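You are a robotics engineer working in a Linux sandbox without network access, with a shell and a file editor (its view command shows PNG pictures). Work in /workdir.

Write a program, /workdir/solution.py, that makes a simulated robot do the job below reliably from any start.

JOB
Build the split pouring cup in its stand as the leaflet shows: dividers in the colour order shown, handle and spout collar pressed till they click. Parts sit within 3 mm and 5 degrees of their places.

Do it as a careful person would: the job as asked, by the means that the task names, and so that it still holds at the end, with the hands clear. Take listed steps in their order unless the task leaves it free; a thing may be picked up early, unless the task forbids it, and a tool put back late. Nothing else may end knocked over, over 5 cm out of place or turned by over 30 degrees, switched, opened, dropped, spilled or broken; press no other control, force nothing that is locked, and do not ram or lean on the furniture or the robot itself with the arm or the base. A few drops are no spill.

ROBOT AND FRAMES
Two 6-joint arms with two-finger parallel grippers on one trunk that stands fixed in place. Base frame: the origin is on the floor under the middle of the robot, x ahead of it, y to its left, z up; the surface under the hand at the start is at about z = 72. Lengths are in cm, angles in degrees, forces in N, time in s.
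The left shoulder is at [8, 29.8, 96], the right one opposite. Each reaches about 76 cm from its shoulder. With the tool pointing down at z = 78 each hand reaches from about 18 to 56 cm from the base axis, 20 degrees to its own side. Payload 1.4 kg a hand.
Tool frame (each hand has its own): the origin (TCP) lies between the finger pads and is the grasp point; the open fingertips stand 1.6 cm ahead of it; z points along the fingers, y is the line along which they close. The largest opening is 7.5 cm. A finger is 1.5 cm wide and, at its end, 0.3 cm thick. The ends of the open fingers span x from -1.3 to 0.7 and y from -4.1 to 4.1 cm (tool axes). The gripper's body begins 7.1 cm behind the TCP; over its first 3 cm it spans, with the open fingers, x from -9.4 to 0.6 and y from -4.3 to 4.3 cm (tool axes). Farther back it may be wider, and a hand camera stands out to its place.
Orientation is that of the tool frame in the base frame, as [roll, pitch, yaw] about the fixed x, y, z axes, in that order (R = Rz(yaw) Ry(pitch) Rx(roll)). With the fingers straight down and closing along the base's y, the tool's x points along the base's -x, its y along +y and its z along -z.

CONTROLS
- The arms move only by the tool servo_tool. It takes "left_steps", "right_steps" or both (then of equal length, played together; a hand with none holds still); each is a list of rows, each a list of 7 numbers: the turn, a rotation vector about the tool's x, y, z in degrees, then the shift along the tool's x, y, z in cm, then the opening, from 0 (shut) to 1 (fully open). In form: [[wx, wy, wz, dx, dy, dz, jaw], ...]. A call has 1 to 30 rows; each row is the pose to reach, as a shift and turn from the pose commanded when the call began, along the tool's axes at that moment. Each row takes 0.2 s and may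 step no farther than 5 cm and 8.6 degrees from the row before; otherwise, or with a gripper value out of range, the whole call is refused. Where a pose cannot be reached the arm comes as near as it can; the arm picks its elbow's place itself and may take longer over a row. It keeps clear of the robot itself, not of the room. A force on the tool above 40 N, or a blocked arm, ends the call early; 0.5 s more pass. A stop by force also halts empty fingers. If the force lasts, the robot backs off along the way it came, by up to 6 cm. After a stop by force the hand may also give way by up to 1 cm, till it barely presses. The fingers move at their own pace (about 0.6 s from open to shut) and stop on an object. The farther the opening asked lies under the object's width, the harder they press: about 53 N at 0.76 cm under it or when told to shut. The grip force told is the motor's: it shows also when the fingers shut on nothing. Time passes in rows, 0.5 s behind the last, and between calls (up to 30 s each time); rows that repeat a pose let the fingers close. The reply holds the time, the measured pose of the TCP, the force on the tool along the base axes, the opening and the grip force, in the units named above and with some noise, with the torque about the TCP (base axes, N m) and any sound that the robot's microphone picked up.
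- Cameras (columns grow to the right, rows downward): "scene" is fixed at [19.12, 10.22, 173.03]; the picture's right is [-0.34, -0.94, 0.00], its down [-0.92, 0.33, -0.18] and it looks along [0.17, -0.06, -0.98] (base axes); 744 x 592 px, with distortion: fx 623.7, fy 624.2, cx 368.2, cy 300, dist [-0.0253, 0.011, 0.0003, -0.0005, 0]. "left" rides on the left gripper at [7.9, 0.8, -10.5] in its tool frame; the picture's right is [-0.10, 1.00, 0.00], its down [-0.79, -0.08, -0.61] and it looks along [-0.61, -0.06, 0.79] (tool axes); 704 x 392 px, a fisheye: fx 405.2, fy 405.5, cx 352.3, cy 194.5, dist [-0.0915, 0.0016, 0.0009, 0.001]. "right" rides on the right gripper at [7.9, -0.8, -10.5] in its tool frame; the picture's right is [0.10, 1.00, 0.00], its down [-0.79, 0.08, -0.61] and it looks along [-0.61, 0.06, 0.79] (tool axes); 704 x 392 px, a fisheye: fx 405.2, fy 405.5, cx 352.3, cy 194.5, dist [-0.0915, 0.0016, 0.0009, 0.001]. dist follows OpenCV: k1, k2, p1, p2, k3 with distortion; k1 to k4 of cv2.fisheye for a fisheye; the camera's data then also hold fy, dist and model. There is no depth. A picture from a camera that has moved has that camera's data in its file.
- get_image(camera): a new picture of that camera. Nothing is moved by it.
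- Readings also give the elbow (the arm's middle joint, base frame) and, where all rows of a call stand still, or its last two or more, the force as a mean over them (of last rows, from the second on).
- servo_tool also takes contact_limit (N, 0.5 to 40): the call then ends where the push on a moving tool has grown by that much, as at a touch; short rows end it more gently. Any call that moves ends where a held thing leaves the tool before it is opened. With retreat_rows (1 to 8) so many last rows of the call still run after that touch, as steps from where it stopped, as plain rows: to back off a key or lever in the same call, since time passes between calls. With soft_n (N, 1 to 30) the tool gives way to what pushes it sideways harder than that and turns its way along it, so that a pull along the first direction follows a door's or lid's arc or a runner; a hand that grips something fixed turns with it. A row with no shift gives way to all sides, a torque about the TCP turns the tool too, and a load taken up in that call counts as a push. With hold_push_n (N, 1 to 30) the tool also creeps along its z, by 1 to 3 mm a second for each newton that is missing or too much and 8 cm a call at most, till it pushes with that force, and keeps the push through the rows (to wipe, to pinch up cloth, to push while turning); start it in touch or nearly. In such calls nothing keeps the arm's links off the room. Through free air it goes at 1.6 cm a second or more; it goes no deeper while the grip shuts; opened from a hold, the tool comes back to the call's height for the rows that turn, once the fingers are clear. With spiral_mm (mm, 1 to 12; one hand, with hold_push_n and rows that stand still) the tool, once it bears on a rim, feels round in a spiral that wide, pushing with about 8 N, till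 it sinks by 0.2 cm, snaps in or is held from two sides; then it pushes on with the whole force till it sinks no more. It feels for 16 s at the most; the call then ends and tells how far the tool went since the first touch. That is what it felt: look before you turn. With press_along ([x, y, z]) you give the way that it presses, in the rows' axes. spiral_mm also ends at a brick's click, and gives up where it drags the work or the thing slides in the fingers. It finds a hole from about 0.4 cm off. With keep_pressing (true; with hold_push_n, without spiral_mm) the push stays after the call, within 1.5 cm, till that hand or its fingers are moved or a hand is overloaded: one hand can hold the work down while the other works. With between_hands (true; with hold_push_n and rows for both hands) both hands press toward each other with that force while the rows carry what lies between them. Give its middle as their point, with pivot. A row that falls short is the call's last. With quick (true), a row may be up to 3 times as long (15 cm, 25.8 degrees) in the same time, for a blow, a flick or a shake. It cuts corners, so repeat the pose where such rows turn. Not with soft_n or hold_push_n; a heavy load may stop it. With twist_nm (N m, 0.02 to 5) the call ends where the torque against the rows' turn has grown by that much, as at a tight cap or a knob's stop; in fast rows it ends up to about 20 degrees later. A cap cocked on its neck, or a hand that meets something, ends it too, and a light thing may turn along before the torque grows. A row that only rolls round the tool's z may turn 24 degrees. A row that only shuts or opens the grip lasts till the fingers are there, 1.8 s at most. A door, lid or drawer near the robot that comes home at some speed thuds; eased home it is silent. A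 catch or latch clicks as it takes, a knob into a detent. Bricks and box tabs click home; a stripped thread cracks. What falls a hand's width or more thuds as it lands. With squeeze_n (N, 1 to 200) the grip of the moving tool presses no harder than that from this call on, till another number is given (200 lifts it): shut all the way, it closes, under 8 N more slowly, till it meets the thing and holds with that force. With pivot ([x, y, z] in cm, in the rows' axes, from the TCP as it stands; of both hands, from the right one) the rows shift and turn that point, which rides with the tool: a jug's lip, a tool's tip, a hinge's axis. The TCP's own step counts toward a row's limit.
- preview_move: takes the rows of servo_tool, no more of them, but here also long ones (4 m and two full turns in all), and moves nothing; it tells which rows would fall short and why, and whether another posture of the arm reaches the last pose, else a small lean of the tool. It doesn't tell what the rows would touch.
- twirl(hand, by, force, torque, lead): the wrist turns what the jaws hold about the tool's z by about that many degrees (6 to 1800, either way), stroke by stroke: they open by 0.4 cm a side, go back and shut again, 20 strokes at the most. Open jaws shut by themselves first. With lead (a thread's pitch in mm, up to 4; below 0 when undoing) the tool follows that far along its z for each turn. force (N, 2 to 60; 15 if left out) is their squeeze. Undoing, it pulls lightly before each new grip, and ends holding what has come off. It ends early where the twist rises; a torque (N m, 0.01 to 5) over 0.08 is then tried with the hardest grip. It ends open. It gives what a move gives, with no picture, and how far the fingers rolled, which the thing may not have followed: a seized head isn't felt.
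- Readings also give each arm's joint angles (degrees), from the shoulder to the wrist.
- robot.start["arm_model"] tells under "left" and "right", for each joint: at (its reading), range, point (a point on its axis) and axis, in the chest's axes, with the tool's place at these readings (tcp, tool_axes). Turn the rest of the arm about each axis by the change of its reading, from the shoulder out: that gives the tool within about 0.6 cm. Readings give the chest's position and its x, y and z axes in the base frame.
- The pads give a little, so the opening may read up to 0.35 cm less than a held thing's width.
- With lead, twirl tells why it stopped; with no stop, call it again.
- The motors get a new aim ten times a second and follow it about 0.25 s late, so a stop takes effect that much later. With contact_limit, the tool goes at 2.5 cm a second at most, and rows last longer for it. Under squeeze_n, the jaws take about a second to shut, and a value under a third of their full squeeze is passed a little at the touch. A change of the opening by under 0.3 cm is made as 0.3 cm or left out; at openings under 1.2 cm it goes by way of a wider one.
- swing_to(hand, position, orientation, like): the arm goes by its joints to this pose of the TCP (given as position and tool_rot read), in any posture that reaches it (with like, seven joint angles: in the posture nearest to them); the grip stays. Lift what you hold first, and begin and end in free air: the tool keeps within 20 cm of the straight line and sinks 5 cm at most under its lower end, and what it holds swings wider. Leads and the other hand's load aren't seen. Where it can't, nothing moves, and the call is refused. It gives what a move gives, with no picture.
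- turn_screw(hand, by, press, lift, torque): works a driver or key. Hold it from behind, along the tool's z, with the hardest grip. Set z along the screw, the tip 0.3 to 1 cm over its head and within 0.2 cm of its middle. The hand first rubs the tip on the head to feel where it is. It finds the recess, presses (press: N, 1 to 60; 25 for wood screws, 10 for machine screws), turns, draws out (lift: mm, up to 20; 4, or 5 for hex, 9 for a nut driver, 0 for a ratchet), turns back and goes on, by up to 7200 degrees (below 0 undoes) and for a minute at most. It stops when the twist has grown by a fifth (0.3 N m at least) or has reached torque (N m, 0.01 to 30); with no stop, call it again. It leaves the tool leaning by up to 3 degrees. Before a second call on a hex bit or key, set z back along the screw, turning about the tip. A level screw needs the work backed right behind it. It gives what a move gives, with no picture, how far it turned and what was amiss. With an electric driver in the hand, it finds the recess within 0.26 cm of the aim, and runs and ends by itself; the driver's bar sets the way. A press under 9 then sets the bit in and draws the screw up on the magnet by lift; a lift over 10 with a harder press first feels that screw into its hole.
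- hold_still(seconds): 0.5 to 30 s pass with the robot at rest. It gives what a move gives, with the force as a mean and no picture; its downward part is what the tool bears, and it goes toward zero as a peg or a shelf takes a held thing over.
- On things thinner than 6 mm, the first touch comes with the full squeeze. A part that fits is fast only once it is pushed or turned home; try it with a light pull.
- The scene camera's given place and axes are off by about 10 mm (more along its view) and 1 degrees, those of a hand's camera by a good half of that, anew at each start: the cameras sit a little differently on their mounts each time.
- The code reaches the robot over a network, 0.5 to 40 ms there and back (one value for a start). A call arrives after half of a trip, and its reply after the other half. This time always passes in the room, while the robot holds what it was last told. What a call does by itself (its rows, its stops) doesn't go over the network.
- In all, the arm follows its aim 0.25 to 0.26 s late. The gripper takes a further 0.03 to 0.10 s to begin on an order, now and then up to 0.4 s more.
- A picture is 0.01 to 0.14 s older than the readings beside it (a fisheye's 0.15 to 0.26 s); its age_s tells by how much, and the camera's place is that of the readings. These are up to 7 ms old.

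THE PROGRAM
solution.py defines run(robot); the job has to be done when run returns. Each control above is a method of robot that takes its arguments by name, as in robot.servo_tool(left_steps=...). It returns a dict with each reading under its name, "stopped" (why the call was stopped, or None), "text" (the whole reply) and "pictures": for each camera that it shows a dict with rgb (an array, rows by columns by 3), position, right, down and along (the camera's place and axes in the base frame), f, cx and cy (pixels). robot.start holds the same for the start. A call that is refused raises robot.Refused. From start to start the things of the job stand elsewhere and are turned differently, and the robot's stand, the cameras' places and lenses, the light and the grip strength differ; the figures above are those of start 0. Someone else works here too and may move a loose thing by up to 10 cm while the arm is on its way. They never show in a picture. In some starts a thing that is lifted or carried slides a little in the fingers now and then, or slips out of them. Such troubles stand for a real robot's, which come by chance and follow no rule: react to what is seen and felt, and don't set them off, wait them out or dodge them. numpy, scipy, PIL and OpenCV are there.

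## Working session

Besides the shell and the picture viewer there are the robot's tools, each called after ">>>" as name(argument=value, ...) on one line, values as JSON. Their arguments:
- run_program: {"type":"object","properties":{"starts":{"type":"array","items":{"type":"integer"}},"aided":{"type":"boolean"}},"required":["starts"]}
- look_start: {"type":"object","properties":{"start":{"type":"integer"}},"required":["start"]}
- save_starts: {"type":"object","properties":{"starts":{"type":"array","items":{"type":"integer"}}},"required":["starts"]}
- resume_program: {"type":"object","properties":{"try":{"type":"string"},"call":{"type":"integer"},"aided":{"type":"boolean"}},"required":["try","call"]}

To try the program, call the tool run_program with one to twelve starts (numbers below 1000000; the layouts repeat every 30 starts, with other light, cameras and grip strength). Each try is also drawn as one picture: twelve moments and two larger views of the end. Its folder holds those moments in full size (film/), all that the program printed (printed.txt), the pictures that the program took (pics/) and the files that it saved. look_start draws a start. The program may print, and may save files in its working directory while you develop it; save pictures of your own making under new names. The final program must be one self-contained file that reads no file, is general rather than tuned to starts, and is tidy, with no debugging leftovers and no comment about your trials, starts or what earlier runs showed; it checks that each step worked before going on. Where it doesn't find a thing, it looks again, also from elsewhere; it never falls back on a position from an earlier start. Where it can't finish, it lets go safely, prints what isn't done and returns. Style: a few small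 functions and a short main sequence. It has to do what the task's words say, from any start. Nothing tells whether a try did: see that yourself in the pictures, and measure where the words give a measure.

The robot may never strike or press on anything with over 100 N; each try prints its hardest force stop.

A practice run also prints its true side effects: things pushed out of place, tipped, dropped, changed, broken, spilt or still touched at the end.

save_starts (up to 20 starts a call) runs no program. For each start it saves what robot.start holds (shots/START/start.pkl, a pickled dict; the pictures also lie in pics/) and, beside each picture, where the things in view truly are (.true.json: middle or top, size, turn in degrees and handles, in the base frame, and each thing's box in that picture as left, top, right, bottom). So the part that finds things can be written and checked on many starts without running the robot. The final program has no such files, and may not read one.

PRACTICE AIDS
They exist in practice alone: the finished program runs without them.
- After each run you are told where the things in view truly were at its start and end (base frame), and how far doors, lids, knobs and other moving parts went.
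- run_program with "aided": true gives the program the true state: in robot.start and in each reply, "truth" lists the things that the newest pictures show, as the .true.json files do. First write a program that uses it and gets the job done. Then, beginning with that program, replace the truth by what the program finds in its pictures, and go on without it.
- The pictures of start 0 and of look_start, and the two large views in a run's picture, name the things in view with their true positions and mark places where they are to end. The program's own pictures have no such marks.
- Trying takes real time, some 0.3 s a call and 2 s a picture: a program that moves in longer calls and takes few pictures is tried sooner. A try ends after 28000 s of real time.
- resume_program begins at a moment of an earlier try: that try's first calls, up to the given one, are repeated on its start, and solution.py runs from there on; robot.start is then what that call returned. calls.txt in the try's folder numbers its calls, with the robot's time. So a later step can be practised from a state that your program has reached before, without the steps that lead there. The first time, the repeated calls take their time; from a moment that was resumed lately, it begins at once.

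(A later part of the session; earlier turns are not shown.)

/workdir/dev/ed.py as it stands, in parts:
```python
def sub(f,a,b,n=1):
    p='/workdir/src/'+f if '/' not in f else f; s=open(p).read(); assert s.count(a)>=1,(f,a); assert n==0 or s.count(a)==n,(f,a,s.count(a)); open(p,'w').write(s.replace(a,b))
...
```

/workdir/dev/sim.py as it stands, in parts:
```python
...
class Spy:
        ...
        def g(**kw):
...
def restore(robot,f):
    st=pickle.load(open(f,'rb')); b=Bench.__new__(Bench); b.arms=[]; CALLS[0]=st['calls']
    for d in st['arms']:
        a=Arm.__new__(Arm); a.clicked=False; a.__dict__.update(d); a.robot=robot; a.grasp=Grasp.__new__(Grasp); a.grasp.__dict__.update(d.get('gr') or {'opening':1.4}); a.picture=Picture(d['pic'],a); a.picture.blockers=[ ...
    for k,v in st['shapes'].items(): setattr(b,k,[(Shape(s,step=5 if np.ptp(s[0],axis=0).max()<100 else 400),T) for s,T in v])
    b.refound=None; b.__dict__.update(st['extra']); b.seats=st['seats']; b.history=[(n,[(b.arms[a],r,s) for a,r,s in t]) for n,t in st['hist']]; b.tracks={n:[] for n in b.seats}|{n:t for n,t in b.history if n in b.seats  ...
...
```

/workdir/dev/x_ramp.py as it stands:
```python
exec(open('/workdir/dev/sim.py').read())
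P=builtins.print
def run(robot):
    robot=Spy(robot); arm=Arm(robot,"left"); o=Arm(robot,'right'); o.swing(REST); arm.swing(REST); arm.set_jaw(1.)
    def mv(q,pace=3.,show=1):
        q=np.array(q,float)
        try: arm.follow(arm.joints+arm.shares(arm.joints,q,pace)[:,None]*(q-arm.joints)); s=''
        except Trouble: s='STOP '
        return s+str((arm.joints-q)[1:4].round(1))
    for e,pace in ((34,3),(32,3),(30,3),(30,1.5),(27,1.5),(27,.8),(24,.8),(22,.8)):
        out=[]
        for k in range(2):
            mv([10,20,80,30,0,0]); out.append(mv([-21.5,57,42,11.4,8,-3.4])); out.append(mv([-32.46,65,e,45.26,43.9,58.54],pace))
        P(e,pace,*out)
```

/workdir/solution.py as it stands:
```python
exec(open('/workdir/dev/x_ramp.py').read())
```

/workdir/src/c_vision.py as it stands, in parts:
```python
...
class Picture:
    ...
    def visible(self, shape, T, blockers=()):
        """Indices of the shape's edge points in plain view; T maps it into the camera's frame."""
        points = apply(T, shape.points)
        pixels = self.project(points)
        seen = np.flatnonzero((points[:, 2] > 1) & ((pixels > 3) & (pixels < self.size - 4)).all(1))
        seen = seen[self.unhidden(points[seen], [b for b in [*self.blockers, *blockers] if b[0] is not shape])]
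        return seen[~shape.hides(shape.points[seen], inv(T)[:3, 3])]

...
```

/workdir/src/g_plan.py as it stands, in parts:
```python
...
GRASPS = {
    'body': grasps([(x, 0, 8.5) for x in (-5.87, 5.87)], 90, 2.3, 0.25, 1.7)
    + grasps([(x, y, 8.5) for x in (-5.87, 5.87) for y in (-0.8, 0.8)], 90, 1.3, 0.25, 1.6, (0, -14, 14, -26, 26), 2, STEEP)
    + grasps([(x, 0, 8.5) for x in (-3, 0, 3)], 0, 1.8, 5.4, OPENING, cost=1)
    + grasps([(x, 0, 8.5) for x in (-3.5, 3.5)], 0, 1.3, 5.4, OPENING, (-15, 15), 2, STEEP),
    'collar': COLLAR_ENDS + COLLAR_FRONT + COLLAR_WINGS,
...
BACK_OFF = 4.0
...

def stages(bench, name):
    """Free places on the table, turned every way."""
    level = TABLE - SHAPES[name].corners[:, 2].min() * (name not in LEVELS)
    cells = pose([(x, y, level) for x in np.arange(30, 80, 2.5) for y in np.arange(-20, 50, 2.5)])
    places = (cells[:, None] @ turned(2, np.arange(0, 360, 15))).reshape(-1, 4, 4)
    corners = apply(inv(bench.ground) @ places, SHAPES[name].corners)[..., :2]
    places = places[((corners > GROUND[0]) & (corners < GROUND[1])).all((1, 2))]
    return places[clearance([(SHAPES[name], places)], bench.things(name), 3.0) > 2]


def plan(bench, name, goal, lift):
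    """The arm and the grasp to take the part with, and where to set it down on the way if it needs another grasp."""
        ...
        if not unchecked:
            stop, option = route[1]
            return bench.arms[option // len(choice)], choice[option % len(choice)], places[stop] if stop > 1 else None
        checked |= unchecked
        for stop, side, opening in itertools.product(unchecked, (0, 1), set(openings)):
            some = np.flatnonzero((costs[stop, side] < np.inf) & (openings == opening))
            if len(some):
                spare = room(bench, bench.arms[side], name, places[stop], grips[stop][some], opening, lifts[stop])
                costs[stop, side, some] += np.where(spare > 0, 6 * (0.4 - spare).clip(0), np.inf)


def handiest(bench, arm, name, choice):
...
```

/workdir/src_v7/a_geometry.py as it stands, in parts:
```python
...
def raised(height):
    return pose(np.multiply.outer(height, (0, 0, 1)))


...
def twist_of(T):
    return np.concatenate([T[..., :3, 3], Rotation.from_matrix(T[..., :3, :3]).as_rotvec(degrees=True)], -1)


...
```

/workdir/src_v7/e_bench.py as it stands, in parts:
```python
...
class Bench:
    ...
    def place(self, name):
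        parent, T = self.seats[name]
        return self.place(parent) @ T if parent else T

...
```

```bash
cd /workdir; cat src/h_*.py; cat dev/sim.py dev/build.py
```

```text
# ---------------------------------------------------------------- handling

HOOK = [  # a corner of the collar: how far it stands out in x and y, how high; the collar's tilts about x and y
    (0.55, 0.55, 1.3, 6, 5), (0.55, 0.55, 0.2, 6, 5), (0.55, -0.35, 0.2, 6, 5), (0.55, -0.3, 0.25, 3, 5),
    (0.55, -0.1, 0.15, 0, 5), (-0.5, 0, 0.15, 0, 5), (-0.5, 0, 0.15, 0, 2.5), (-0.4, 0, 0.15, 0, 0), (0, 0, -0.3, 0, 0)]
NUDGES = (0, 0, 0), (0, 0, 0), (0.15, 0.04, 0), (-0.15, 0.04, 0)  # for the tries at a seat


def check_place(bench, name):
    """Looks whether a thing still stands where it stood, and finds it anew if not."""
    T = bench.place(name)
    if not any(bench.sight(bench.glance(SHAPES[name], T, (20, 45)), name, 0.5, 2) for _ in range(2)):
        find_again(bench, name)


def find_again(bench, name):
    T, shape = bench.place(name), bench.ensemble(name)
    size = shape.radius + 8
    bench.unseen = [(Shape([box(-size, size, -size, size, 0, shape.corners[:, 2].max())], step=20), T)]
    del bench.seats[name]
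    try:
        find(bench, name, [bench.glance(PATCH, T) for _ in range(2)], T[:3, 3], 16)
    finally:
        bench.seats.setdefault(name, (None, T))
        bench.unseen, bench.refound = [], name


def aim(bench, arm, name):
    """From just before the grasp, finds the part in the hand's own picture."""
    picture, (parent, seat) = bench.look(arm), bench.seats[name]
    least = 0.3 if bench.refound == bench.root(name) or name == 'collar' else 0.48
    if parent is None or name in LEVELS:
        return bench.sight(picture, name, 0.4, 2, least)
    found = bench.compare(picture, name, parent, seat, spread(0.12, (1, 2, 0.2) if name in TINTS else (2.5, 1.5, 1.5)), least)
    if found:
        bench.put(name, seat @ moved(found[0]), parent)
    return found


def reach_in(arm, T):
    """Brings the open fingers in to the pose T, a little at a time. Tells whether nothing stood in their way."""
    arm.settle(T @ raised(-BACK_OFF), 0.15)
    for stop in T @ raised(np.linspace(-BACK_OFF, 0, 5)[1:]):
        arm.coax(stop, pace=0.6)
        if norm((arm.tool - stop)[:3, 3]) > 0.75:
            return False
    return True


def seize(bench, arm, name, grasp):
    """Closes the fingers on the part."""
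    arm.grasp = grasp
    arm.set_jaw(grasp.opening)
    bench.make_room(arm, arm.solve(approach(bench.place(name), grasp.take, LIFTS[name])))
    bench.travel(arm, arm.solve(bench.place(name) @ grasp.take @ raised(-BACK_OFF)))
    if not aim(bench, arm, name):
        find_again(bench, bench.root(name))
        raise Trouble(f'the {name} was not where it had been')
    T = bench.place(name) @ grasp.take
    if reach_in(arm, T):
        arm.set_jaw(0, squeeze_n=20 if grasp.thickness > 2 else 200)
        if not arm.empty and arm.width < grasp.thickness + 0.3:
            arm.held, arm.grip, arm.origin = name, grasp.T, bench.seats[name]
            return
        arm.set_jaw(max(grasp.opening, min(arm.width + 0.8, OPENING)))
    arm.line(T @ raised(-BACK_OFF), 0.8, free=False)
    raise Trouble(f'the fingers did not get the {name}')


def pick(bench, arm, name, grasp):
    seize(bench, arm, name, grasp)
    del bench.seats[name]
    arm.line(raised(LIFTS[name]) @ arm.tool, free=False)
    bench.check_hold(arm)


def release(bench, arm, T, parent=None):
    """Lets go of the part, which is taken to stay at the pose T on its parent, and backs off."""
    bench.put(arm.held, T, parent)
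    arm.held = None
    arm.line(arm.tool, free=False)
    arm.set_jaw(arm.grasp.opening)
    arm.line(arm.tool @ raised(-BACK_OFF), free=False)


def set_down(bench, arm, place):
    """Stands the held part on the table."""
    bench.make_room(arm, arm.solve(approach(place, arm.grip, LIFTS[arm.held])))
    bench.travel(arm, arm.solve(raised(LIFTS[arm.held]) @ place @ arm.grip))
    bench.check_hold(arm)
    arm.settle(raised(1.2) @ place @ arm.grip, 0.2)
    arm.line(raised(-0.7) @ place @ arm.grip, 0.6, free=False)
    T = arm.tool @ inv(arm.grip)
    release(bench, arm, pose((*T[:2, 3], place[2, 3]), (0, 0, yaw_of(T))))


def miss(bench, arm, target, seat):
    """The twist by which the held part is off its seat."""
    return twist_of(inv(bench.place(target) @ seat) @ arm.tool @ inv(arm.grip))


def hook(arm, home, first):
    """Offsets from the collar's seat that hang a corner over the rim, then bring down its short side and its long one."""
    def offsets(corner):
        return np.array([pose(corner * (6 + x, 2.7 + y, 0) + (0, 0, z), (-roll * corner[1], pitch * corner[0], 0))
                         @ pose(-corner * (6, 2.7, 0)) for x, y, z, roll, pitch in HOOK])

    ways = [offsets(np.array((-1 if arm.grip[0, 3] > 0 else 1, side, 0))) for side in (first, -first)]
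    return max(ways, key=lambda way: min(slack(arm.solve(home @ way @ arm.grip)).min(), 4))


def insert(bench, arm, target, seat):
    """Lines the held part up over its seat, as the other hand sees it, and lowers it in."""
    def goal(height, back=0.0):
        return bench.place(target) @ pose((0, -back * (arm.held in ('body', 'handle')), 0)) @ raised(height) @ seat @ arm.grip

    entry = ENTRIES[arm.held]
    bench.make_room(arm, arm.solve(goal(np.array([0, entry / 2, entry]))))
    bench.travel(arm, arm.solve(goal(entry + 3.5, 1.2)))
    for attempt in range(4):
        arm.settle(goal(entry + 0.8 + (arm.held == 'collar'), 1.2), 0.2, inv(arm.grip)[:3, 3])
        bench.check_hold(arm)
        busy = arm.bulk(arm.solve(goal(0)))
        bench.observe(arm, target, busy, 2)
        print('  seen', miss(bench, arm, target, seat))
        if arm.held == 'collar':
            way = hook(arm, bench.place(target) @ seat, 1 if attempt % 2 else -1)
        else:
            arm.settle(goal(entry + 0.5, 0.24), 0.07, inv(arm.grip)[:3, 3])
            bench.observe(arm, target, busy, 0)
            print('  seen', miss(bench, arm, target, seat))
            way = raised(np.r_[entry + 0.3, entry - 0.4, np.linspace(entry - 1.2, -0.3, 2 + int(entry / 1.7))])
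        home = bench.place(target) @ seat @ pose(NUDGES[attempt])
        arm.settle(home @ way[0] @ arm.grip, 0.07, inv(arm.grip)[:3, 3])
        for offset in way[1:]:
            arm.coax(home @ offset @ arm.grip, inv(arm.grip)[:3, 3])
            print('  down', twist_of(offset), miss(bench, arm, target, seat))
            if miss(bench, arm, target, seat)[2] > max(offset[2, 3], 0) + (0.55 if arm.held == 'collar' else 0.8):
                break
        if miss(bench, arm, target, seat)[2] < 0.45:
            return
        arm.line(raised(0.8) @ arm.tool, 0.6, free=False)
        arm.line(goal(entry + 1.2), free=False)
    raise Trouble(f'the {arm.held} does not go into the {target}')


def press(arms, way, points):
    """The hands press at these points, harder and harder, until it clicks or their fingers begin to give."""
    stances = [(arm, arm.joints, arm.width, arm.bearing(arm.joints, way, point)) for arm, point in zip(arms, points)]
    force, done = 0, any(arm.clicked for arm in arms)
    while not done and force < 36 / len(arms):
        force += 3 / len(arms)
        for arm, joints, width, newton in stances:
            done |= bool(arm.follow(arm.joints[None], free=False, extra=force * newton + 0.1 * (joints - arm.joints)))
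            done |= arm.clicked or arm.width > width + 0.05
            print('  press', arm.side, force, twist_of(inv(arm.forward(joints)) @ arm.tool), arm.width, arm.clicked)
    for share, (arm, joints, _, newton) in itertools.product((0.6, 0.3, 0), stances):
        arm.follow(joints[None], free=False, extra=share * force * newton)
    return any(arm.clicked for arm in arms)


def click_handle(bench, arm):
    """Presses along a line from the fingers into the foot of the body, which would tip over otherwise."""
    place, grip = bench.place('body'), apply(HANDLE_SEAT @ arm.grip, (0, 0, 0.8))
    return press([arm], place[:3, :3] @ ((0, -1.6, 0) - grip) / grip[2], [apply(place, grip + (0, 0.6, 0))])


def click_collar(bench, arm):
    """Presses through the collar's middle. If one end is too weak a hold, the other hand takes the far end or the front."""
    place, down, helper = bench.place('body') @ COLLAR_SEAT, np.array((0, 0, -1)), bench.other(arm)
    if press([arm], down, [place[:3, 3]]):
        return True
    bench.put('collar', COLLAR_SEAT, 'body')
    grasp = handiest(bench, helper, 'collar', [g for g in COLLAR_ENDS if g.T[0, 3] * arm.grip[0, 3] < 0])
    if grasp is None:
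        release(bench, arm, COLLAR_SEAT, 'body')
        grasp = handiest(bench, helper, 'collar', COLLAR_FRONT)
    if grasp is None:
        return False
    seize(bench, helper, 'collar', grasp)
    hands = [hand for hand in bench.arms if hand.held]
    return press(hands, down, [apply(place, hand.grip[:3, 3] * 0.8 * (len(hands) > 1)) for hand in hands])


def seated(bench, eye, name, target, seat):
    """Looks whether the part sits in its place, and notes where it sits if not."""
    for count in (1, 2):
        found = bench.measure(eye, name, target, seat, spread(0.3, 2), count)
        print('  result', name, twist_of(inv(seat) @ found))
        if (abs(twist_of(inv(seat) @ found)) < (0.45, 0.7, 0.45, 5, 5, 5)).all():
            return True
    bench.put(name, found, target)
    return False


def assemble(bench, arm, target, seat):
    """Fits the held part to its seat and lets go. Tells whether it is home."""
    name = arm.held
    insert(bench, arm, target, seat)
    click = {'handle': click_handle, 'collar': click_collar}.get(name)
    clicked = click and click(bench, arm)
    for hand in bench.arms:
        if hand.held:
            release(bench, hand, seat, target)
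    return clicked if click else seated(bench, bench.other(arm), name, target, seat)


def fetch(bench, name, goal):
    """Picks the part up. Gives the arm that holds it, or None if it was set down again for another grasp."""
    check_place(bench, bench.root(name))
    arm, grasp, stage = plan(bench, name, goal, ENTRIES[name] + 3.5)
    print('plan', name, arm.side, twist_of(grasp.take), stage is not None and twist_of(stage))
    pick(bench, arm, name, grasp)
    return arm if stage is None else set_down(bench, arm, stage)


def put_aside(bench, arm):
    """Stands the held part on the nearest free place that the arm reaches."""
    places = stages(bench, arm.held)
    places = places[slack(arm.solve(approach(places, arm.grip, LIFTS[arm.held]))).min(1) > 4]
    for place in places[np.argsort(norm(twist_of(inv(arm.tool) @ places @ arm.grip) / np.repeat((1, 6), 3), axis=1))]:
        if room(bench, arm, arm.held, place, arm.grip[None], arm.grasp.opening, LIFTS[arm.held])[0] > 0.2:
            return set_down(bench, arm, place)
    raise Trouble(f'there is no place to set the {arm.held} down')


def find_dropped(bench, arm, target, seat):
    """Looks for a part that has slipped out: in a seat under the hand, else on the table."""
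    name, T, arm.held = arm.held, arm.tool @ inv(arm.grip), None
    bench.put(name, T)
    arm.set_jaw(arm.grasp.opening)
    arm.line(arm.tool @ raised(-BACK_OFF), free=False)
    for parent, place in ((target, seat), arm.origin):
        if parent and norm((bench.place(parent) @ place - T)[:2, 3]) < 2:
            with contextlib.suppress(Trouble):
                bench.put(name, place, parent)
                return bench.put(name, bench.measure(arm, name, parent, place, spread(0.4, 3), 2), parent)
    if name not in LEVELS:
        raise Failure(f'the {name} has fallen where the fingers cannot take it')
    bench.put(name, pose((*T[:2, 3], TABLE)))
    find_again(bench, name)


def recover(bench, target, seat):
    """After a mishap: finds a part that has slipped out, leaves one that is in its seat, or makes sure of the target."""
    for arm in bench.arms:
        if arm.held and (arm.held in bench.seats or arm.clicked):
            release(bench, arm, seat, target)
        elif arm.held and arm.empty:
            find_dropped(bench, arm, target, seat)
        elif arm.held:
            arm.line(raised(2) @ arm.tool, free=False)
            check_place(bench, bench.root(target))
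            if arm.held in LEVELS:
                put_aside(bench, arm)


def install(bench, name, target, seat):
    """Brings a part to its seat, by way of the table if it needs another grasp."""
    for arm in bench.arms:
        arm.clicked = False
    for _ in range(14):
        try:
            holding = [arm for arm in bench.arms if arm.held]
            arm = holding[0] if holding else fetch(bench, name, bench.place(target) @ seat)
            if arm and assemble(bench, arm, target, seat):
                return
        except Trouble as trouble:
            print('TROUBLE', trouble)
            with contextlib.suppress(Trouble):
                recover(bench, target, seat)
            if any(arm.clicked for arm in bench.arms):
                return
    raise Failure(f'the {name} could not be brought to its place')


def withdraw(bench):
    """Sets down whatever is still held and takes the hands away."""
    for arm in sorted(bench.arms, key=lambda arm: not arm.held):
        with contextlib.suppress(Trouble):
            if arm.held:
                put_aside(bench, arm)
            bench.travel(arm, REST)


def run(robot):
    bench, fitted = Bench(robot), []
    try:
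        dividers = [(colour, 'body', groove) for colour, groove in zip(survey(bench), GROOVES)]
        for name, target, seat in [('body', 'stand', BODY_SEAT), *dividers,
                                   ('handle', 'body', HANDLE_SEAT), ('collar', 'body', COLLAR_SEAT)]:
            install(bench, name, target, seat)
            fitted.append(name)
    except (Trouble, Failure, robot.Refused) as trouble:
        print(f'Not fitted: {", ".join(name for name in ENTRIES if name not in fitted)} ({trouble}).')
    withdraw(bench)
exec(open('/workdir/dev/env.py').read())
import builtins,traceback
_LOGF=open('log.txt','w'); _TR=open('trace.txt','w')
def print(*a,**k):
    builtins.print(*a,**k,file=_LOGF,flush=True)
    if a and isinstance(a[0],str) and a[0].startswith(('TROUBLE','total','Not ')): builtins.print(*a,**k)
LOG=[]; VERB=[1]; NAMES={id(v):k for k,v in SHAPES.items()}; PICS=[]; QUIET=[0]
_locate=locate
def locate(shape,views,guess,cov,tries=4):
    f=_locate(shape,views,guess,cov,tries); n=NAMES.get(id(shape))
    if n and not QUIET[0]:
        for p,tc,bl in views:
            k=len(LOG); LOG.append(dict(name=n,data=p.data,T=tc@f.T,guess=tc@guess,cov=cov,own=[(s.solids,T) for s,T in p.blockers],bl=[(s.solids,T) for s,T in bl if s is not shape],score=f.score,nv=len(views)))
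            old=p.blockers; p.blockers=old+list(bl); cv2.imwrite('f%03d_%s.jpg'%(k,n),overlay(p,[(shape,tc@f.T)],text='%d %.2f'%(f.support,f.score),m=25)); p.blockers=old
        if VERB[0]: print('   f%03d <%d> %s %s %d %.2f'%(k,CALLS[0],p.arm.side[0],n,f.support,f.score),twist_of(inv(guess)@f.T))
    return f
_find=find
def find(b,n,*a,**k):
    QUIET[0]+=1
    try: r=_find(b,n,*a,**k); print('found',n,twist_of(b.place(n))); return r
    finally: QUIET[0]-=1
_init=Picture.__init__
def _pinit(self,data,arm): _init(self,data,arm); self.data={k:v for k,v in data.items()}
Picture.__init__=_pinit
CALLS=[0]; TRUTH={}
class Spy:
    def __init__(self,r): self.r=r; self.start=r.start
    def __getattr__(self,n):
        f=getattr(self.r,n)
        if not callable(f) or n=='Refused': return f
        def g(**kw):
            rep=f(**kw); CALLS[0]+=1
            for t in rep.get('truth') or []: TRUTH[t['name']]=t
            txt=rep.get('text','')
            if n=='servo_tool':
                sd='left' if 'left_steps' in kw else 'right'; rows=kw[sd+'_steps']
                builtins.print(CALLS[0],sd[0],len(rows),'t %.1f'%rep['t'],np.array(rep[sd+'_position']),np.array(rep[sd+'_tool_rot']),'w',rep[sd+'_width'],'jaw %.2f'%(rows[-1][6]*7.5),'g',rep[sd+'_grip_force'],'F',rep[sd+'_contact_force'],rep['stopped'] or '',file=_TR,flush=True)
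            for l in txt.split('\n'):
                if not l.startswith(('stops so far','t:','left_','right_','chest','truth','left joints','right joints')) and l.strip() and n!='get_image': print('   <%d>'%CALLS[0],l[:300])
            return rep
        return g
def save(b,tag):
    st=dict(seats=b.seats,calls=CALLS[0],hist=[(n,[(b.arms.index(a),r,s) for a,r,s in t]) for n,t in b.history],
        arms=[{k:v for k,v in a.__dict__.items() if k not in('robot','picture','grasp')}|{'pic':a.picture.data,'gr':getattr(a,'grasp',None) and a.grasp.__dict__} for a in b.arms],
        shapes={k:[(s.solids,T) for s,T in getattr(b,k)] for k in ('furniture','unseen')},
        extra={k:v for k,v in b.__dict__.items() if k not in('arms','seats','history','tracks','robot','furniture','unseen')})
    pickle.dump(st,open('ck%d_%s.pkl'%(CALLS[0],tag),'wb')); print('== checkpoint',tag,'call',CALLS[0],'%.0f s'%(time.time()-T0))
T0=time.time()
def restore(robot,f):
    st=pickle.load(open(f,'rb')); b=Bench.__new__(Bench); b.arms=[]; CALLS[0]=st['calls']
    for d in st['arms']:
        a=Arm.__new__(Arm); a.clicked=False; a.__dict__.update(d); a.robot=robot; a.grasp=Grasp.__new__(Grasp); a.grasp.__dict__.update(d.get('gr') or {'opening':1.4}); a.picture=Picture(d['pic'],a); a.picture.blockers=[(fingers(round(a.width,1)),inv(a.mount)),(PALM,inv(a.mount))]; b.arms.append(a)
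    for k,v in st['shapes'].items(): setattr(b,k,[(Shape(s,step=5 if np.ptp(s[0],axis=0).max()<100 else 400),T) for s,T in v])
    b.refound=None; b.__dict__.update(st['extra']); b.seats=st['seats']; b.history=[(n,[(b.arms[a],r,s) for a,r,s in t]) for n,t in st['hist']]; b.tracks={n:[] for n in b.seats}|{n:t for n,t in b.history if n in b.seats and not b.seats[n][0]}; b.ground=getattr(b,'ground',b.place('stand') if 'stand' in b.seats else None); return b
MOVES=[]
_follow=Arm.follow
def _f(self,path,free=True,extra=0.,**o):
    rec=dict(call=CALLS[0],side=self.side,free=free,goal=path[-1]-self.offsets,before=self.reading,cmd0=self.command,held=self.held,n=len(path),sag=np.zeros(6))
    try: return _follow(self,path,free,extra,**o)
    finally: MOVES.append(rec|dict(cmd=self.command,after=self.reading))
Arm.follow=_f
def dump(): pickle.dump(LOG[-150:],open('log.pkl','wb')); pickle.dump(MOVES,open('moves.pkl','wb'))
_install=install
def install(b,name,*a):
    save(b,name); return _install(b,name,*a)
_run=run
def run(robot):
    try: _run(Spy(robot))
    finally: dump(); print('total %.0f s, %d calls'%(time.time()-T0,CALLS[0]))
_assemble=assemble
def assemble(b,arm,*a):
    save(b,arm.held+'_picked'); return _assemble(b,arm,*a)
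def resume(f,body):
    def run(robot):
        try: body(restore(Spy(robot),'/workdir/runs/'+f))
        finally: dump(); print('total %.0f s, %d calls'%(time.time()-T0,CALLS[0]))
    return run

_recover=recover
def recover(b,*a):
    save(b,'trouble'); return _recover(b,*a)
import glob,re
HEAD='''"""Builds the split pouring cup in its stand.

The hand cameras find the things by fitting their edges, which also calibrates the arms, and read the order of the
dividers from the leaflet. One hand then brings each part, while the other one watches it line up with its seat.
"""
'''
parts=[open(f).read() for f in sorted(glob.glob('/workdir/src/*.py'))]
s=HEAD+'\n\n'.join(parts)
s=''.join(l for l in s.splitlines(True) if not (l.strip().startswith('print(') and 'Not fitted' not in l))
s=s.replace("        except Trouble as trouble:\n            recover(","        except Trouble:\n            recover(")
open('/workdir/dev/final.py','w').write(s); compile(s,'final','exec'); print(len(s.splitlines()),'lines; longest',max(map(len,s.splitlines())))
```

```bash
cd /workdir; ls runs | tail -22; grep -n -B12 -A12 "TROUBLE" runs/053_start178/log.txt | cut -c1-200 | head -90
```

```text
047_start144
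047_start147
047_start149
048_start141
049_start141
050_start141
051_start137
052_start137
053_start138
053_start141
053_start143
053_start147
053_start159
053_start160
053_start161
053_start172
053_start173
053_start178
055_start161
056_start161
057_start161
058_start161
155-  down [-0.  -0.  -0.3  0.   0.   0. ] [-0.15 -0.04 -0.02  0.06  0.39 -0.  ]
156-   f071 <377> l body 214 0.74 [-0.31  0.02 -0.01 -0.3  -0.44  0.07]
157-   f072 <377> l purple 13 0.42 [-0.02  0.08 -0.01 -0.49 -0.34  1.44]
158-  result purple [-0.02  0.06  0.03 -0.38 -0.19  0.4 ]
159-== checkpoint teal call 377 1550 s
160-   f073 <380> r holder 180 0.67 [-0.08 -0.21  0.17  0.2   0.31  0.26]
161-plan teal right [  0.39   0.    10.19 171.19   0.   -55.62] False
162-   f074 <385> r holder 1 0.06 [-0.02  0.    0.01  0.    0.02  0.  ]
163-holder 0 2 [[81.0, -13.0], [-6.0, -11.0]] 1
164-holder 1 2 [[81.0, -13.0], [-6.0, -11.0], [-2.0, -6.0]] 2
165-holder 2 3 [[108.0, -1.0], [-13.0, -18.0], [-4.0, -7.0], [104.0, -19.0]] 3
166-found holder [  45.87   -1.25   71.64   -0.     -0.   -128.28]
167:TROUBLE the teal was not where it had been
168-== checkpoint trouble call 395 1625 s
169-   f075 <398> r holder 183 0.68 [-0.08 -0.62  0.4  -0.14  0.46  0.08]
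170-plan teal right [  0.39   0.    10.19 171.19   0.   -55.62] False
171-   f076 <402> r holder 4 0.23 [ 0.04  0.34  0.04  0.23 -0.01 -0.34]
172-holder 0 2 [[79.0, 8.0], [-16.0, -15.0]] 1
173-holder 1 2 [[79.0, 8.0], [-16.0, -15.0]] 2
174-holder 2 3 [[105.0, 10.0], [-31.0, -40.0]] 3
175-found holder [  45.79   -0.74   71.85   -0.     -0.   -128.26]
176:TROUBLE the teal was not where it had been
177-== checkpoint trouble call 410 1677 s
178-   f077 <414> l holder 189 0.64 [ 0.63 -0.07 -0.08 -0.22 -0.64 -0.26]
179-plan teal left [  -0.     -0.49    9.72 -101.5   101.5    41.01] False
180-   f078 <418> l holder 132 0.77 [-0.34  0.25  0.11  0.06  0.01  0.53]
181-   f079 <418> l teal 24 0.31 [-0.2   0.03  0.02 -0.    2.73 -0.11]
182-   f080 <431> l teal 23 0.41 [ 0.04  0.24 -0.09  0.93 -0.18 -0.18]
183-== checkpoint teal_picked call 431 1719 s
184-   f081 <435> l teal 26 0.47 [ 0.04  0.14  0.05  0.04 -0.19 -0.09]
185-   f082 <437> r body 161 0.65 [ 0.1   0.12 -0.17 -0.03  0.02 -0.31]
186-   f083 <437> r teal 66 0.52 [-0.03 -0.37 -0.38 -1.22  0.07 -0.41]
187-   f084 <439> r body 178 0.69 [ 0.02 -0.51  0.04 -0.34 -0.06  0.52]
188-   f085 <439> r teal 65 0.53 [-0.11 -0.31 -0.4  -1.    0.14  0.14]
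```

```bash
cd /workdir; cat dev/t_flip.py dev/t_plan.py dev/env.py dev/ed.py dev/mf.py; grep -h "^plan" runs/04[67]*/log.txt runs/053*/log.txt | grep -E "teal|blue|red|yellow|purple" | cut -c1-100 | awk '{print}' | head -150 | wc -l
```

```text
exec(open('/workdir/dev/album.py').read())
for run in RUNS[int(sys.argv[1])::2]:
    b,P,X,W=album(run,3); s=run[4:]+' '
    for n in ('leaflet','stand'):
        if n not in W: continue
        g=Guess(n,b.ensemble(n),W[n])
        for p in P: g.weigh(b,p)
        F=[v[0] for v in g.sightings.values() if v]; s+='| %s %4d/%4d %.2f min %.2f '%(n[:4],sum(f.support for f in F),sum(f.count for f in F),sum(f.support for f in F)/sum(f.count for f in F),min(f.score for f in F))
    b.put('leaflet',W['leaflet']); g=Guess('body',SHAPES['body'],W['body'])
    for p in P+X: g.weigh(b,p)
    s+='| body '+' '.join('(%d,%d)'%(v[0].support-v[1].support,v[0].count-v[1].count) for v in g.sightings.values() if v)
    print(s,flush=True)
exec(open('/workdir/dev/env.py').read())
for s in map(int,sys.argv[1:]):
    t0=time.time(); b=offline(s); out=[]
    for n,t,seat in [('body','stand',BODY_SEAT)]+[(c,'body',g) for c,g in zip(ORDER,GROOVES)]+[('handle','body',HANDLE_SEAT),('collar','body',COLLAR_SEAT)]:
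        goal=b.place(t)@seat; seq=[]
        try:
            for _ in range(5):
                arm,g,stage=plan(b,n,goal,ENTRIES[n]+3.5)
                e=min(slack(arm.solve(approach(b.place(n),g.take,LIFTS[n]))).min(),slack(arm.solve(approach(goal if stage is None else stage,g.T,ENTRIES[n]+3.5 if stage is None else 4.5))).min())
                seq.append('%s%s%d/%d'%(arm.side[0],'E' if g.thickness==2.6 else 'W' if g in COLLAR_WINGS else 'x' if g.thickness>5 else 'F' if g in COLLAR_FRONT else '',np.degrees(np.arccos(-g.T[2,2])),e))
                if stage is None: break
                b.put(n,stage)
        except Trouble as e: seq.append('FAIL')
        out.append(n[:2]+':'+'>'.join(seq)); b.put(n,seat,t)
    print(s,' '.join(out),'%.0fs'%(time.time()-t0),flush=True)
import sys,glob,pickle,json,time,os
for _f in sorted(glob.glob('/workdir/src/*.py')): exec(compile(open(_f).read(),_f,'exec'))
np.set_printoptions(precision=2,suppress=True,linewidth=170)
def load(s): return pickle.load(open(f'/workdir/shots/{s}/start.pkl','rb'))
def true(s):
    t={}
    for c in ['scene','left','right']:
        for th in json.load(open(f'/workdir/shots/{s}/pics/000_{c}.true.json'))['things']: t[th['name']]=th
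    return t
def truthT(th): return pose(th['centre'],[0,0,th['yaw']])
def zoom(p,bx,k,gam=1):
    x0,y0,x1,y1=bx; M=np.array([[k,0,-k*x0],[0,k,-k*y0]],float)
    im=cv2.warpAffine(np.uint8(p.rgb[...,::-1]),M,(int((x1-x0)*k),int((y1-y0)*k)),flags=cv2.INTER_CUBIC)
    return np.ascontiguousarray((255*(im/255.)**gam).astype(np.uint8))
def overlay(p,items,size=(630,480),bx=None,gam=.7,dots=True,text=None,grid=False,m=12):
    if bx is None:
        uv=np.vstack([p.project(apply(T,sh.points)) for sh,T in items]); bx=np.r_[np.clip(uv.min(0)-m,0,p.size-30),np.clip(uv.max(0)+m,30,p.size)]
    bx=np.array(bx,float); k=min(size[0]/(bx[2]-bx[0]),size[1]/(bx[3]-bx[1])); im=zoom(p,bx,k,gam)
    for j,(sh,T) in enumerate(items):
        i=p.visible(sh,T,items[:j]+items[j+1:])
        if len(i)<1 or not dots: continue
        uv,n=p.outline(sh,T,i); off,w=p.edges(uv,n,2,p.likeness(sh.tint),p.sides(sh,T,i)); g=(w*np.exp(-.5*(off/.8)**2)).max(1)
        for a,nn,ww in zip(uv,n,g):
            a=(a-bx[:2])*k; tt=nn[::-1]*[1,-1]; col=(0,255,0) if ww>.25 else (0,0,255)
            cv2.line(im,tuple(np.round((a-tt*2)*16).astype(int)),tuple(np.round((a+tt*2)*16).astype(int)),col,1,cv2.LINE_AA,4)
    if grid:
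        for x in range(int(bx[0]//20+1)*20,int(bx[2]),20): cv2.line(im,(int((x-bx[0])*k),0),(int((x-bx[0])*k),6),(0,255,255),1); cv2.putText(im,str(x),(int((x-bx[0])*k)-12,18),0,.4,(0,255,255),1)
        for y in range(int(bx[1]//20+1)*20,int(bx[3]),20): cv2.line(im,(0,int((y-bx[1])*k)),(6,int((y-bx[1])*k)),(0,255,255),1); cv2.putText(im,str(y),(8,int((y-bx[1])*k)+4),0,.4,(0,255,255),1)
    if text: cv2.putText(im,text,(3,im.shape[0]-5),0,.5,(0,255,255),1)
    return im
def tile(ims,out='/workdir/v/a.png',cols=3):
    h=max(i.shape[0] for i in ims);w=max(i.shape[1] for i in ims)
    ims=[cv2.copyMakeBorder(i,0,h-i.shape[0]+2,0,w-i.shape[1]+2,0) for i in ims]
    while len(ims)%cols: ims.append(ims[0]*0)
    cv2.imwrite(out,np.vstack([np.hstack(ims[i:i+cols]) for i in range(0,len(ims),cols)]))
def bundle(make,par,free,views,tint=None,reaches=(6,5,4,3,3,2,2),sd=.25,step=.3,verbose=True,pcov=None):
    """views: list of [picture,T] or [picture,T,blockers]; fits the free dimensions and every pose"""
    par=dict(par)
    for R in reaches:
        sh=Shape(make(**par),tint,step); dP=[]
        def attach(sh):
            S=sh.solids; out=[]
            A=np.array([s[a] for s in S for a in range(len(s)) for b in range(a)]);B=np.array([s[b] for s in S for a in range(len(s)) for b in range(a)])
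            L=norm(B-A,axis=1)+1e-9; D=(B-A)/L[:,None]; t=((sh.points[:,None]-A)*D).sum(2); d=norm(sh.points[:,None]-A-t[...,None]*D,axis=2)+(t<0)+(t>L)+(1-abs(sh.ways@D.T))
            j=d.argmin(1); return j,(t[np.arange(len(j)),j]/L[j])[:,None]
        j,t=attach(sh)
        for f in free:
            S=make(**{**par,f:par[f]+.01}); A=np.array([s[a] for s in S for a in range(len(s)) for b in range(a)]);B=np.array([s[b] for s in S for a in range(len(s)) for b in range(a)])
            dP.append(A[j]+(B[j]-A[j])*t-sh.points)
        nv=len(views); rows=[];O=[];W=[]
        for k,v in enumerate(views):
            p,T=v[:2]; bl=v[2] if len(v)>2 else (); i=p.visible(sh,T,bl); uv,n=p.outline(sh,T,i); Jp,off,w=linearise(p,sh,T,bl,R)
            Jm=np.zeros((len(Jp),len(free)+6*nv)); Jm[:,len(free)+6*k:][:,:6]=Jp
            if len(i)>=4:
                for a,d in enumerate(dP): Jm[:,a]=((p.project(apply(T,sh.points[i]+d[i]))-uv)*n).sum(1)/.01
            rows.append(Jm);O.append(off);W.append(w)
        Jm=np.vstack(rows);off=np.vstack(O);w=np.vstack(W); x=np.zeros(Jm.shape[1]); P=np.diag([1/sd**2]*len(free)+[3,3,3,.5,.5,.5]*nv)
        b0=np.zeros(len(x))
        for k,(m,c) in (pcov or {}).items():
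            o=len(free)+6*k; P[o:o+6,o:o+6]=inv(c); b0[o:o+6]=inv(c)@twist_of(inv(views[k][1])@m)
        for wd in np.array([.5,.45,.4,.35,.3,.3,.3,.3])*R+.1:
            pull=w*np.exp(-.5*((off-(Jm@x)[:,None])/wd)**2); sh_=pull/(pull.sum(1,keepdims=True)+.3)/wd**2
            H=Jm.T@(Jm*sh_.sum(1)[:,None])+P; x=np.linalg.solve(H,Jm.T@(sh_*off).sum(1)+b0)
        for a,f in enumerate(free): par[f]+=x[a]
        for k,v in enumerate(views): v[1]=v[1]@moved(x[len(free)+6*k:][:6])
    s=np.sqrt(np.diag(inv(H)))
    if verbose: print(' '.join('%s=%.2f(%.2f)'%(f,par[f],s[j]) for j,f in enumerate(free)),'score',pull.max(1).mean().round(3))
    return par
OFF={'body':('split cup body',[0,.65,-4.25]),'collar':('spout collar',[0,-1.6,-1.4]),'stand':('cup stand',[0,0,-1.9]),'holder':('divider holder',[0,0,-4.1]),'leaflet':('split cup leaflet',[0,-9.6,-13.3])}
def offline(s):
    t=true(s); b=Bench.__new__(Bench); b.arms=[]; b.seats={};b.tracks={};b.history=[];b.furniture=list(FURNITURE);b.unseen=[];b.refound=None;b.random=np.random.default_rng(0)
    for side in ('left','right'):
        a=Arm.__new__(Arm); a.side=side; a.base=np.array([6,30 if side=='left' else -30,96]); a.offsets=np.zeros(6); a.held=None; a.width=1.; a.reading=REST*1.; a.mount=MOUNTS[side]; b.arms.append(a)
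        a.picture=Picture(load(s)['pictures'][side],a); a.picture.blockers=[(fingers(1.),inv(a.mount)),(PALM,inv(a.mount))]
    for n,(k,o) in OFF.items():
        if k in t: b.put(n,truthT(t[k])@pose(o))
    if 'stand' not in b.seats: b.put('stand',pose((65.5,12,72.2),(0,0,-90)))
    if 'leaflet' not in b.seats: b.put('leaflet',b.place('stand')@pose((0,9,0)))
    for c,T in zip(('teal','blue','red','yellow','purple','handle'),SLOTS+[POST]): b.put(c,T,'holder')
    mark_out(b); return b
ORDER=('blue','yellow','purple','teal','red')
def sub(f,a,b,n=1):
    p='/workdir/src/'+f if '/' not in f else f; s=open(p).read(); assert s.count(a)>=1,(f,a); assert n==0 or s.count(a)==n,(f,a,s.count(a)); open(p,'w').write(s.replace(a,b))
def swap(f,start,end,new):
    p='/workdir/src/'+f; s=open(p).read(); a=s.index(start); b=s.index(end,a) if end else len(s); open(p,'w').write(s[:a]+new+s[b:])
import sys,glob,cv2,numpy as np
d=sys.argv[1]; ims=[]
for k in sys.argv[2:]:
    im=cv2.imread(glob.glob('/workdir/runs/%s/f%03d_*.jpg'%(d,int(k)))[0]); im=cv2.copyMakeBorder(im,0,482-im.shape[0],0,632-im.shape[1],0); cv2.putText(im,k,(3,15),0,.5,(0,255,255),1); ims.append(im)
while len(ims)%3: ims.append(ims[0]*0)
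cv2.imwrite('/workdir/v/a.png',np.vstack([np.hstack(ims[i:i+3]) for i in range(0,len(ims),3)]))
125
```

```bash
cd /workdir; cp -r src src_v8; cat > /tmp/e1.py <<'E'
exec(open('/workdir/dev/ed.py').read())
sub('g_plan.py','''def stages(bench, name):''','''def blindness(bench, arm, name, grips):
    """For each grip, how little the hand's camera sees just before it of what the part sits in: from 0 to 1."""
    subject = bench.seats[name][0] or name
    cameras = bench.place(name) @ grips @ raised(-BACK_OFF) @ arm.mount
    counts = [len(arm.picture.visible(SHAPES[subject], T)) for T in inv(cameras) @ bench.place(subject)]
    return (1 - np.array(counts) / 100).clip(0)


def stages(bench, name):''')
sub('g_plan.py','''                costs[stop, side, some] += np.where(spare > 0, 6 * (0.4 - spare).clip(0), np.inf)
''','''                costs[stop, side, some] += np.where(spare > 0, 6 * (0.4 - spare).clip(0), np.inf)
                costs[stop, side, some] += 0 if stop else 40 * blindness(bench, bench.arms[side], name, grips[0][some])
''')
E
python /tmp/e1.py; cat > dev/t_blind.py <<'E'
exec(open('/workdir/dev/sim.py').read().replace("open('log.txt','w')","open('/tmp/log.txt','w')").replace("open('trace.txt','w')","open('/tmp/tr.txt','w')"))
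P=builtins.print
b=restore(None,'/workdir/runs/053_start178/ck377_teal.pkl')
for arm in b.arms:
  for name in ('teal','handle','collar'):
    ch=GRASPS[name]; g=np.array([x.take for x in ch]); t0=time.time()
    bl=blindness(b,arm,name,g); P(arm.side,name,len(g),time.time()-t0); P((bl*100).astype(int))
t0=time.time(); arm,g,st=plan(b,'teal',b.place('body')@GROOVES[3],11.5); P(arm.side,twist_of(g.take),time.time()-t0)
E
OMP_NUM_THREADS=1 python dev/t_blind.py
```

```text
left teal 228 0.05771160125732422
[  0   0   0   0   0   0   0   0   0   0   0   0   0   0   0   0   0   0   0   0   0   0   0   0   0   0   0   0   0   0   0   0   0   0   0   0   0   0   0   0   0   0
   0   0   0   0   0   0   0   0   0   0   0   0   0   0   0   0   0   0   0   0   0   0   0   0   0   0   0   0   0   0   0   0   0   0   0   0   0   0   0   0   0   0
   0   0   0   0   0   0   0   0   0   0   0   0   0   0   0   0  12  28  38  44  49  53  57  61  64  69  80  82  83  83  50  48  48  46  43  43  42  38  35   2   0   0
   0   0   0   0   0   0   0   0   0   0   0   2   6   9  10   8   6   3   1   0   0   0   0   0   0   0   0   0   0   0   0   0   0   0   0   0   0   0   0   0   0   0
  16  49  54  12  10  29  31  35  37  37  39  34  35  37  39  41  41  43  44  46  47  49  50  51  53  54  55  57  58  59  61  62  64  65  65  68  70  71  72  74  79  88
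  94  99 100 100 100 100 100 100 100 100 100 100 100 100 100 100 100 100]
left handle 116 0.0318758487701416
[ 0  0  0  0  0  0  0  0  0  0  0  0  0  0  0  0  0  0  0  0  0  0  0  0 16 23 46 52 55  0  0  0  0  0  0  0  0  0  0  0  0  0  0  0  0  0  0  0  0  0  0  0  0  0  0  0
  0  0  0  0  0  0  0  0  0  0  0  0  0  0  0  0  0  0  0  0  0  0  0  0  0  0  7 19 42 50 55  0  0  0  0  0  0  0  0  0  0  0  0  0  0  0  0  0  0  0  0  0  0  0  0  0
  0  0  0  0]
left collar 456 0.32328104972839355
[ 0  0  0  0  0  0  0  0  0  0  0  0  0  0  0  0  0  0  0  0  0  0  0  0  0  0  0  0  0  0  0  0  0  0  0  0  0  0  0  0  0  0  0  0  0  0  0  0  0  0  0  0  0  0  0  0
  0  0  0  0  0  0  0  0  0  0  0  0  0  0  0  0  0  0  0  0  0  0  0  0  0  0  0  0 10  0  0  0  0  0  0  0  0  0  0  0  0  0  0  0  0  0  0  0  0  0  0  0  0  0  0  0
  0  0  0  0  0  0  0  0  0  0  0  0  0  0  0  0  0  0  0  0  0  0  0  0  0  0  0  0  0  0  0  0  0  0  0  0  0  0  0  0  0  0  0  0  0  0  0  0  0  0  0  0  0  0  0  0
  0  0  0  0  0  0  0  0  0  0  0  0  0  0  0  0  0  0  0  0  0  0  0  0  0  0  0  0  0  0  0  0  0  0  0  0  0  0  0  0  0  0  0  0  0  0  0  0  0  0  0  0  0  0  0  0
  0  0  0  0  0  0  0  0  0  0  0  0  0  0  0  0  0  0  0  0  0  0  0  0  0  0  0  0  0  0  0  0  0  0  6  0  0  0  0  0  0  0  0  0  0  0  0  0  0  0  0  0  0  0  0  0
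  0  0  0  0  0  0  0  0  0  0  0  0  0  0  0  0  0  0  0  0  0  0  0  0  0  0  0  0  0  0  0  0  0  0  0  0 42  0  0  0  0  0  0  0  0  0  0  0  0  0  0  0  0  0  0  0
  0  0  0  0  0  0  0  0  0  0  0  0  0  0  0  0  0  0  0  0  0  0  0  0  0  0  0  0  0  0  0  0  0  0  0  0  0  0  0  0  0  0  0  0  0  0  0  0  0  0  0  0  0  0  0  0
  0  0  0  0  0  0  0  0  0  0  0  0  0  0  0  0  0  0  0  0  0  0  0  0  0  0  0  0  0  0  0  0  0  0  0  0  0  0  0  0  0  0  0  0  0  0  0  0  0  0  0  0  0  0  0  0
  0  0  0  0  0  0  0  0]
right teal 228 0.05933785438537598
[  0   0   0   0   0   0   0   0   0   0   0   0   0   0   0   0   0   0   0   0   0   0   0   0   0   0   0   0   0   0   0   0   0   0   0   0   0   0   0   0   0   0
   0   0   0   0   0   0   0   0   0   0  12  16  25  27  28   0   0   0   0   0   0   0   0   0   0   0   0   0   0   0   0   0   0   0   0   0   0   0   0   0   0   0
   0   0   0   0   0   0   0   0   0   0   0   0   0   0   0   0   0   0   0   0   0   0   0   0   0   0   0   0   0   0  50  47  43  41  37  31  28  19   0   0   0   0
   0   0   0   0   0   0   0   0   0   0   0   0   0   0   0   0   0   0   0   0   0   0   0   0   0   0   0   0   0   0   0   0   0   0   0   0   0   0   0   0   0   0
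   0  25  47   5  27  28  28  27  27  27  29  31  31  32  35  37  38  39  41  43  43  44  47  47  49  51  51  53  54  55  57  58  59  61  62  63  65  65  68  69  70  72
  74  78  88  94  99 100 100 100 100 100 100 100 100 100 100 100 100 100]
right handle 116 0.0328676700592041
[ 0  0  0  0  0  0  0  0  0  0  0  0  0  0  0  0  0  0  0  0  0  0  0  0  0  0  0  0  0  0  0  0  0  0  0  0  0  0  0  0  0  0  0  0  0  0  0  0  0  0  0  0  0  0  0 27
 31 34  0  0  0  0  0  0  0  0  0  0  0  0  0  0  0  0  0  0  0  0  0  0  0  0  0  0  0  0  0  0  0  0  0  0  0  0  0  0  0  0  0  0  0  0  0  0  0  0  0  0  0  0  0  0
  6 31 35 36]
right collar 456 0.34512972831726074
[ 0  0  0  0  0  0  0  0  0  0  0  0  0  0  0  0  0  0  0  0  0  0  0  0  0 10  0  0  0  0  0  0  0  0  0  0  0  0  0  0  0  0  0  0  0  0  0  0  0  0  0  0  0  0  0  0
  0  0  0  0  0  0  0  0  0  0  0  0  0  0  0  0  0  0  0  0  0  0  0  0  0  0  0  0  0  0  0  0  0  0  0  0  0  0  0  0  0  0  0  0  0  0  0  0  0  0  0  0  0  0  0  0
  0  0  0  0  0  0  0  0  0  0  0  0  0  0  0  0  0  0  0  0  0  0  0  0  0  0  0  0  0  0  0  0  0  0  0  0  0  0  0  0  0  0  0  0  0  0  0  0  0  0  0  0  0  0  0  0
  0  0 31 20  0  0  0  0  0  0  0  0  0  0  0  0  0  0  0  0  0  0  0  0  0  0  0  0  0  0  0  0  0  0  0  0  0  0  0  0  0  0  0  0  0  0  0  0  0  0  0  0  0  0  0  0
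  0  0  0  0  0  0  0  0  0  0  0  0  0  0  0  0  0  0  0  0  0  0  0  0  0  0  0  0  0  0  0  0  0  0  0  0  0  0  0  0  0  0  0  0  0  0  0  0  0  0  0  0  0  0  0  0
  0  0  0  0  0  0  0  0  0  0  0  0  0  0  0  0  0  0  0  0  0  0  0  0  0  0  0  0  0  0  0  0  0  0  0  0  0  0  0  0  0  0  0  0  0  0  0  0  0  0  0  0  0  0  0  0
  0  0  0  0  0  0  0  0  0  0  0  0  0  0  0  0  0  0  0  0  0  0  0  0  0  0  0  0  0  0  0  0  0  0  0  0  0  0  0  0  0  0  0  0  0  0  0  0  0  0  0  0  0  0  0  0
  0  0  0  0  0  0  0  0  0  0  0  0  0  0  0  0  0  0  0  0  0  0  0  0  0  0  0  0  0  0  0  0  0  0  0  0  0  0  0  0  0  0  0  0  0  0  0  0  0  0  0  0  0  0  0  0
  0  0  0  0  0  0  0  0]
left [  -0.     -0.49    9.72 -101.5   101.5    41.01] 0.054369449615478516
```

```bash
cd /workdir; echo "exec(open('/workdir/dev/sim.py').read())" > solution.py; python dev/build.py
```

```text
1439 lines; longest 131
```

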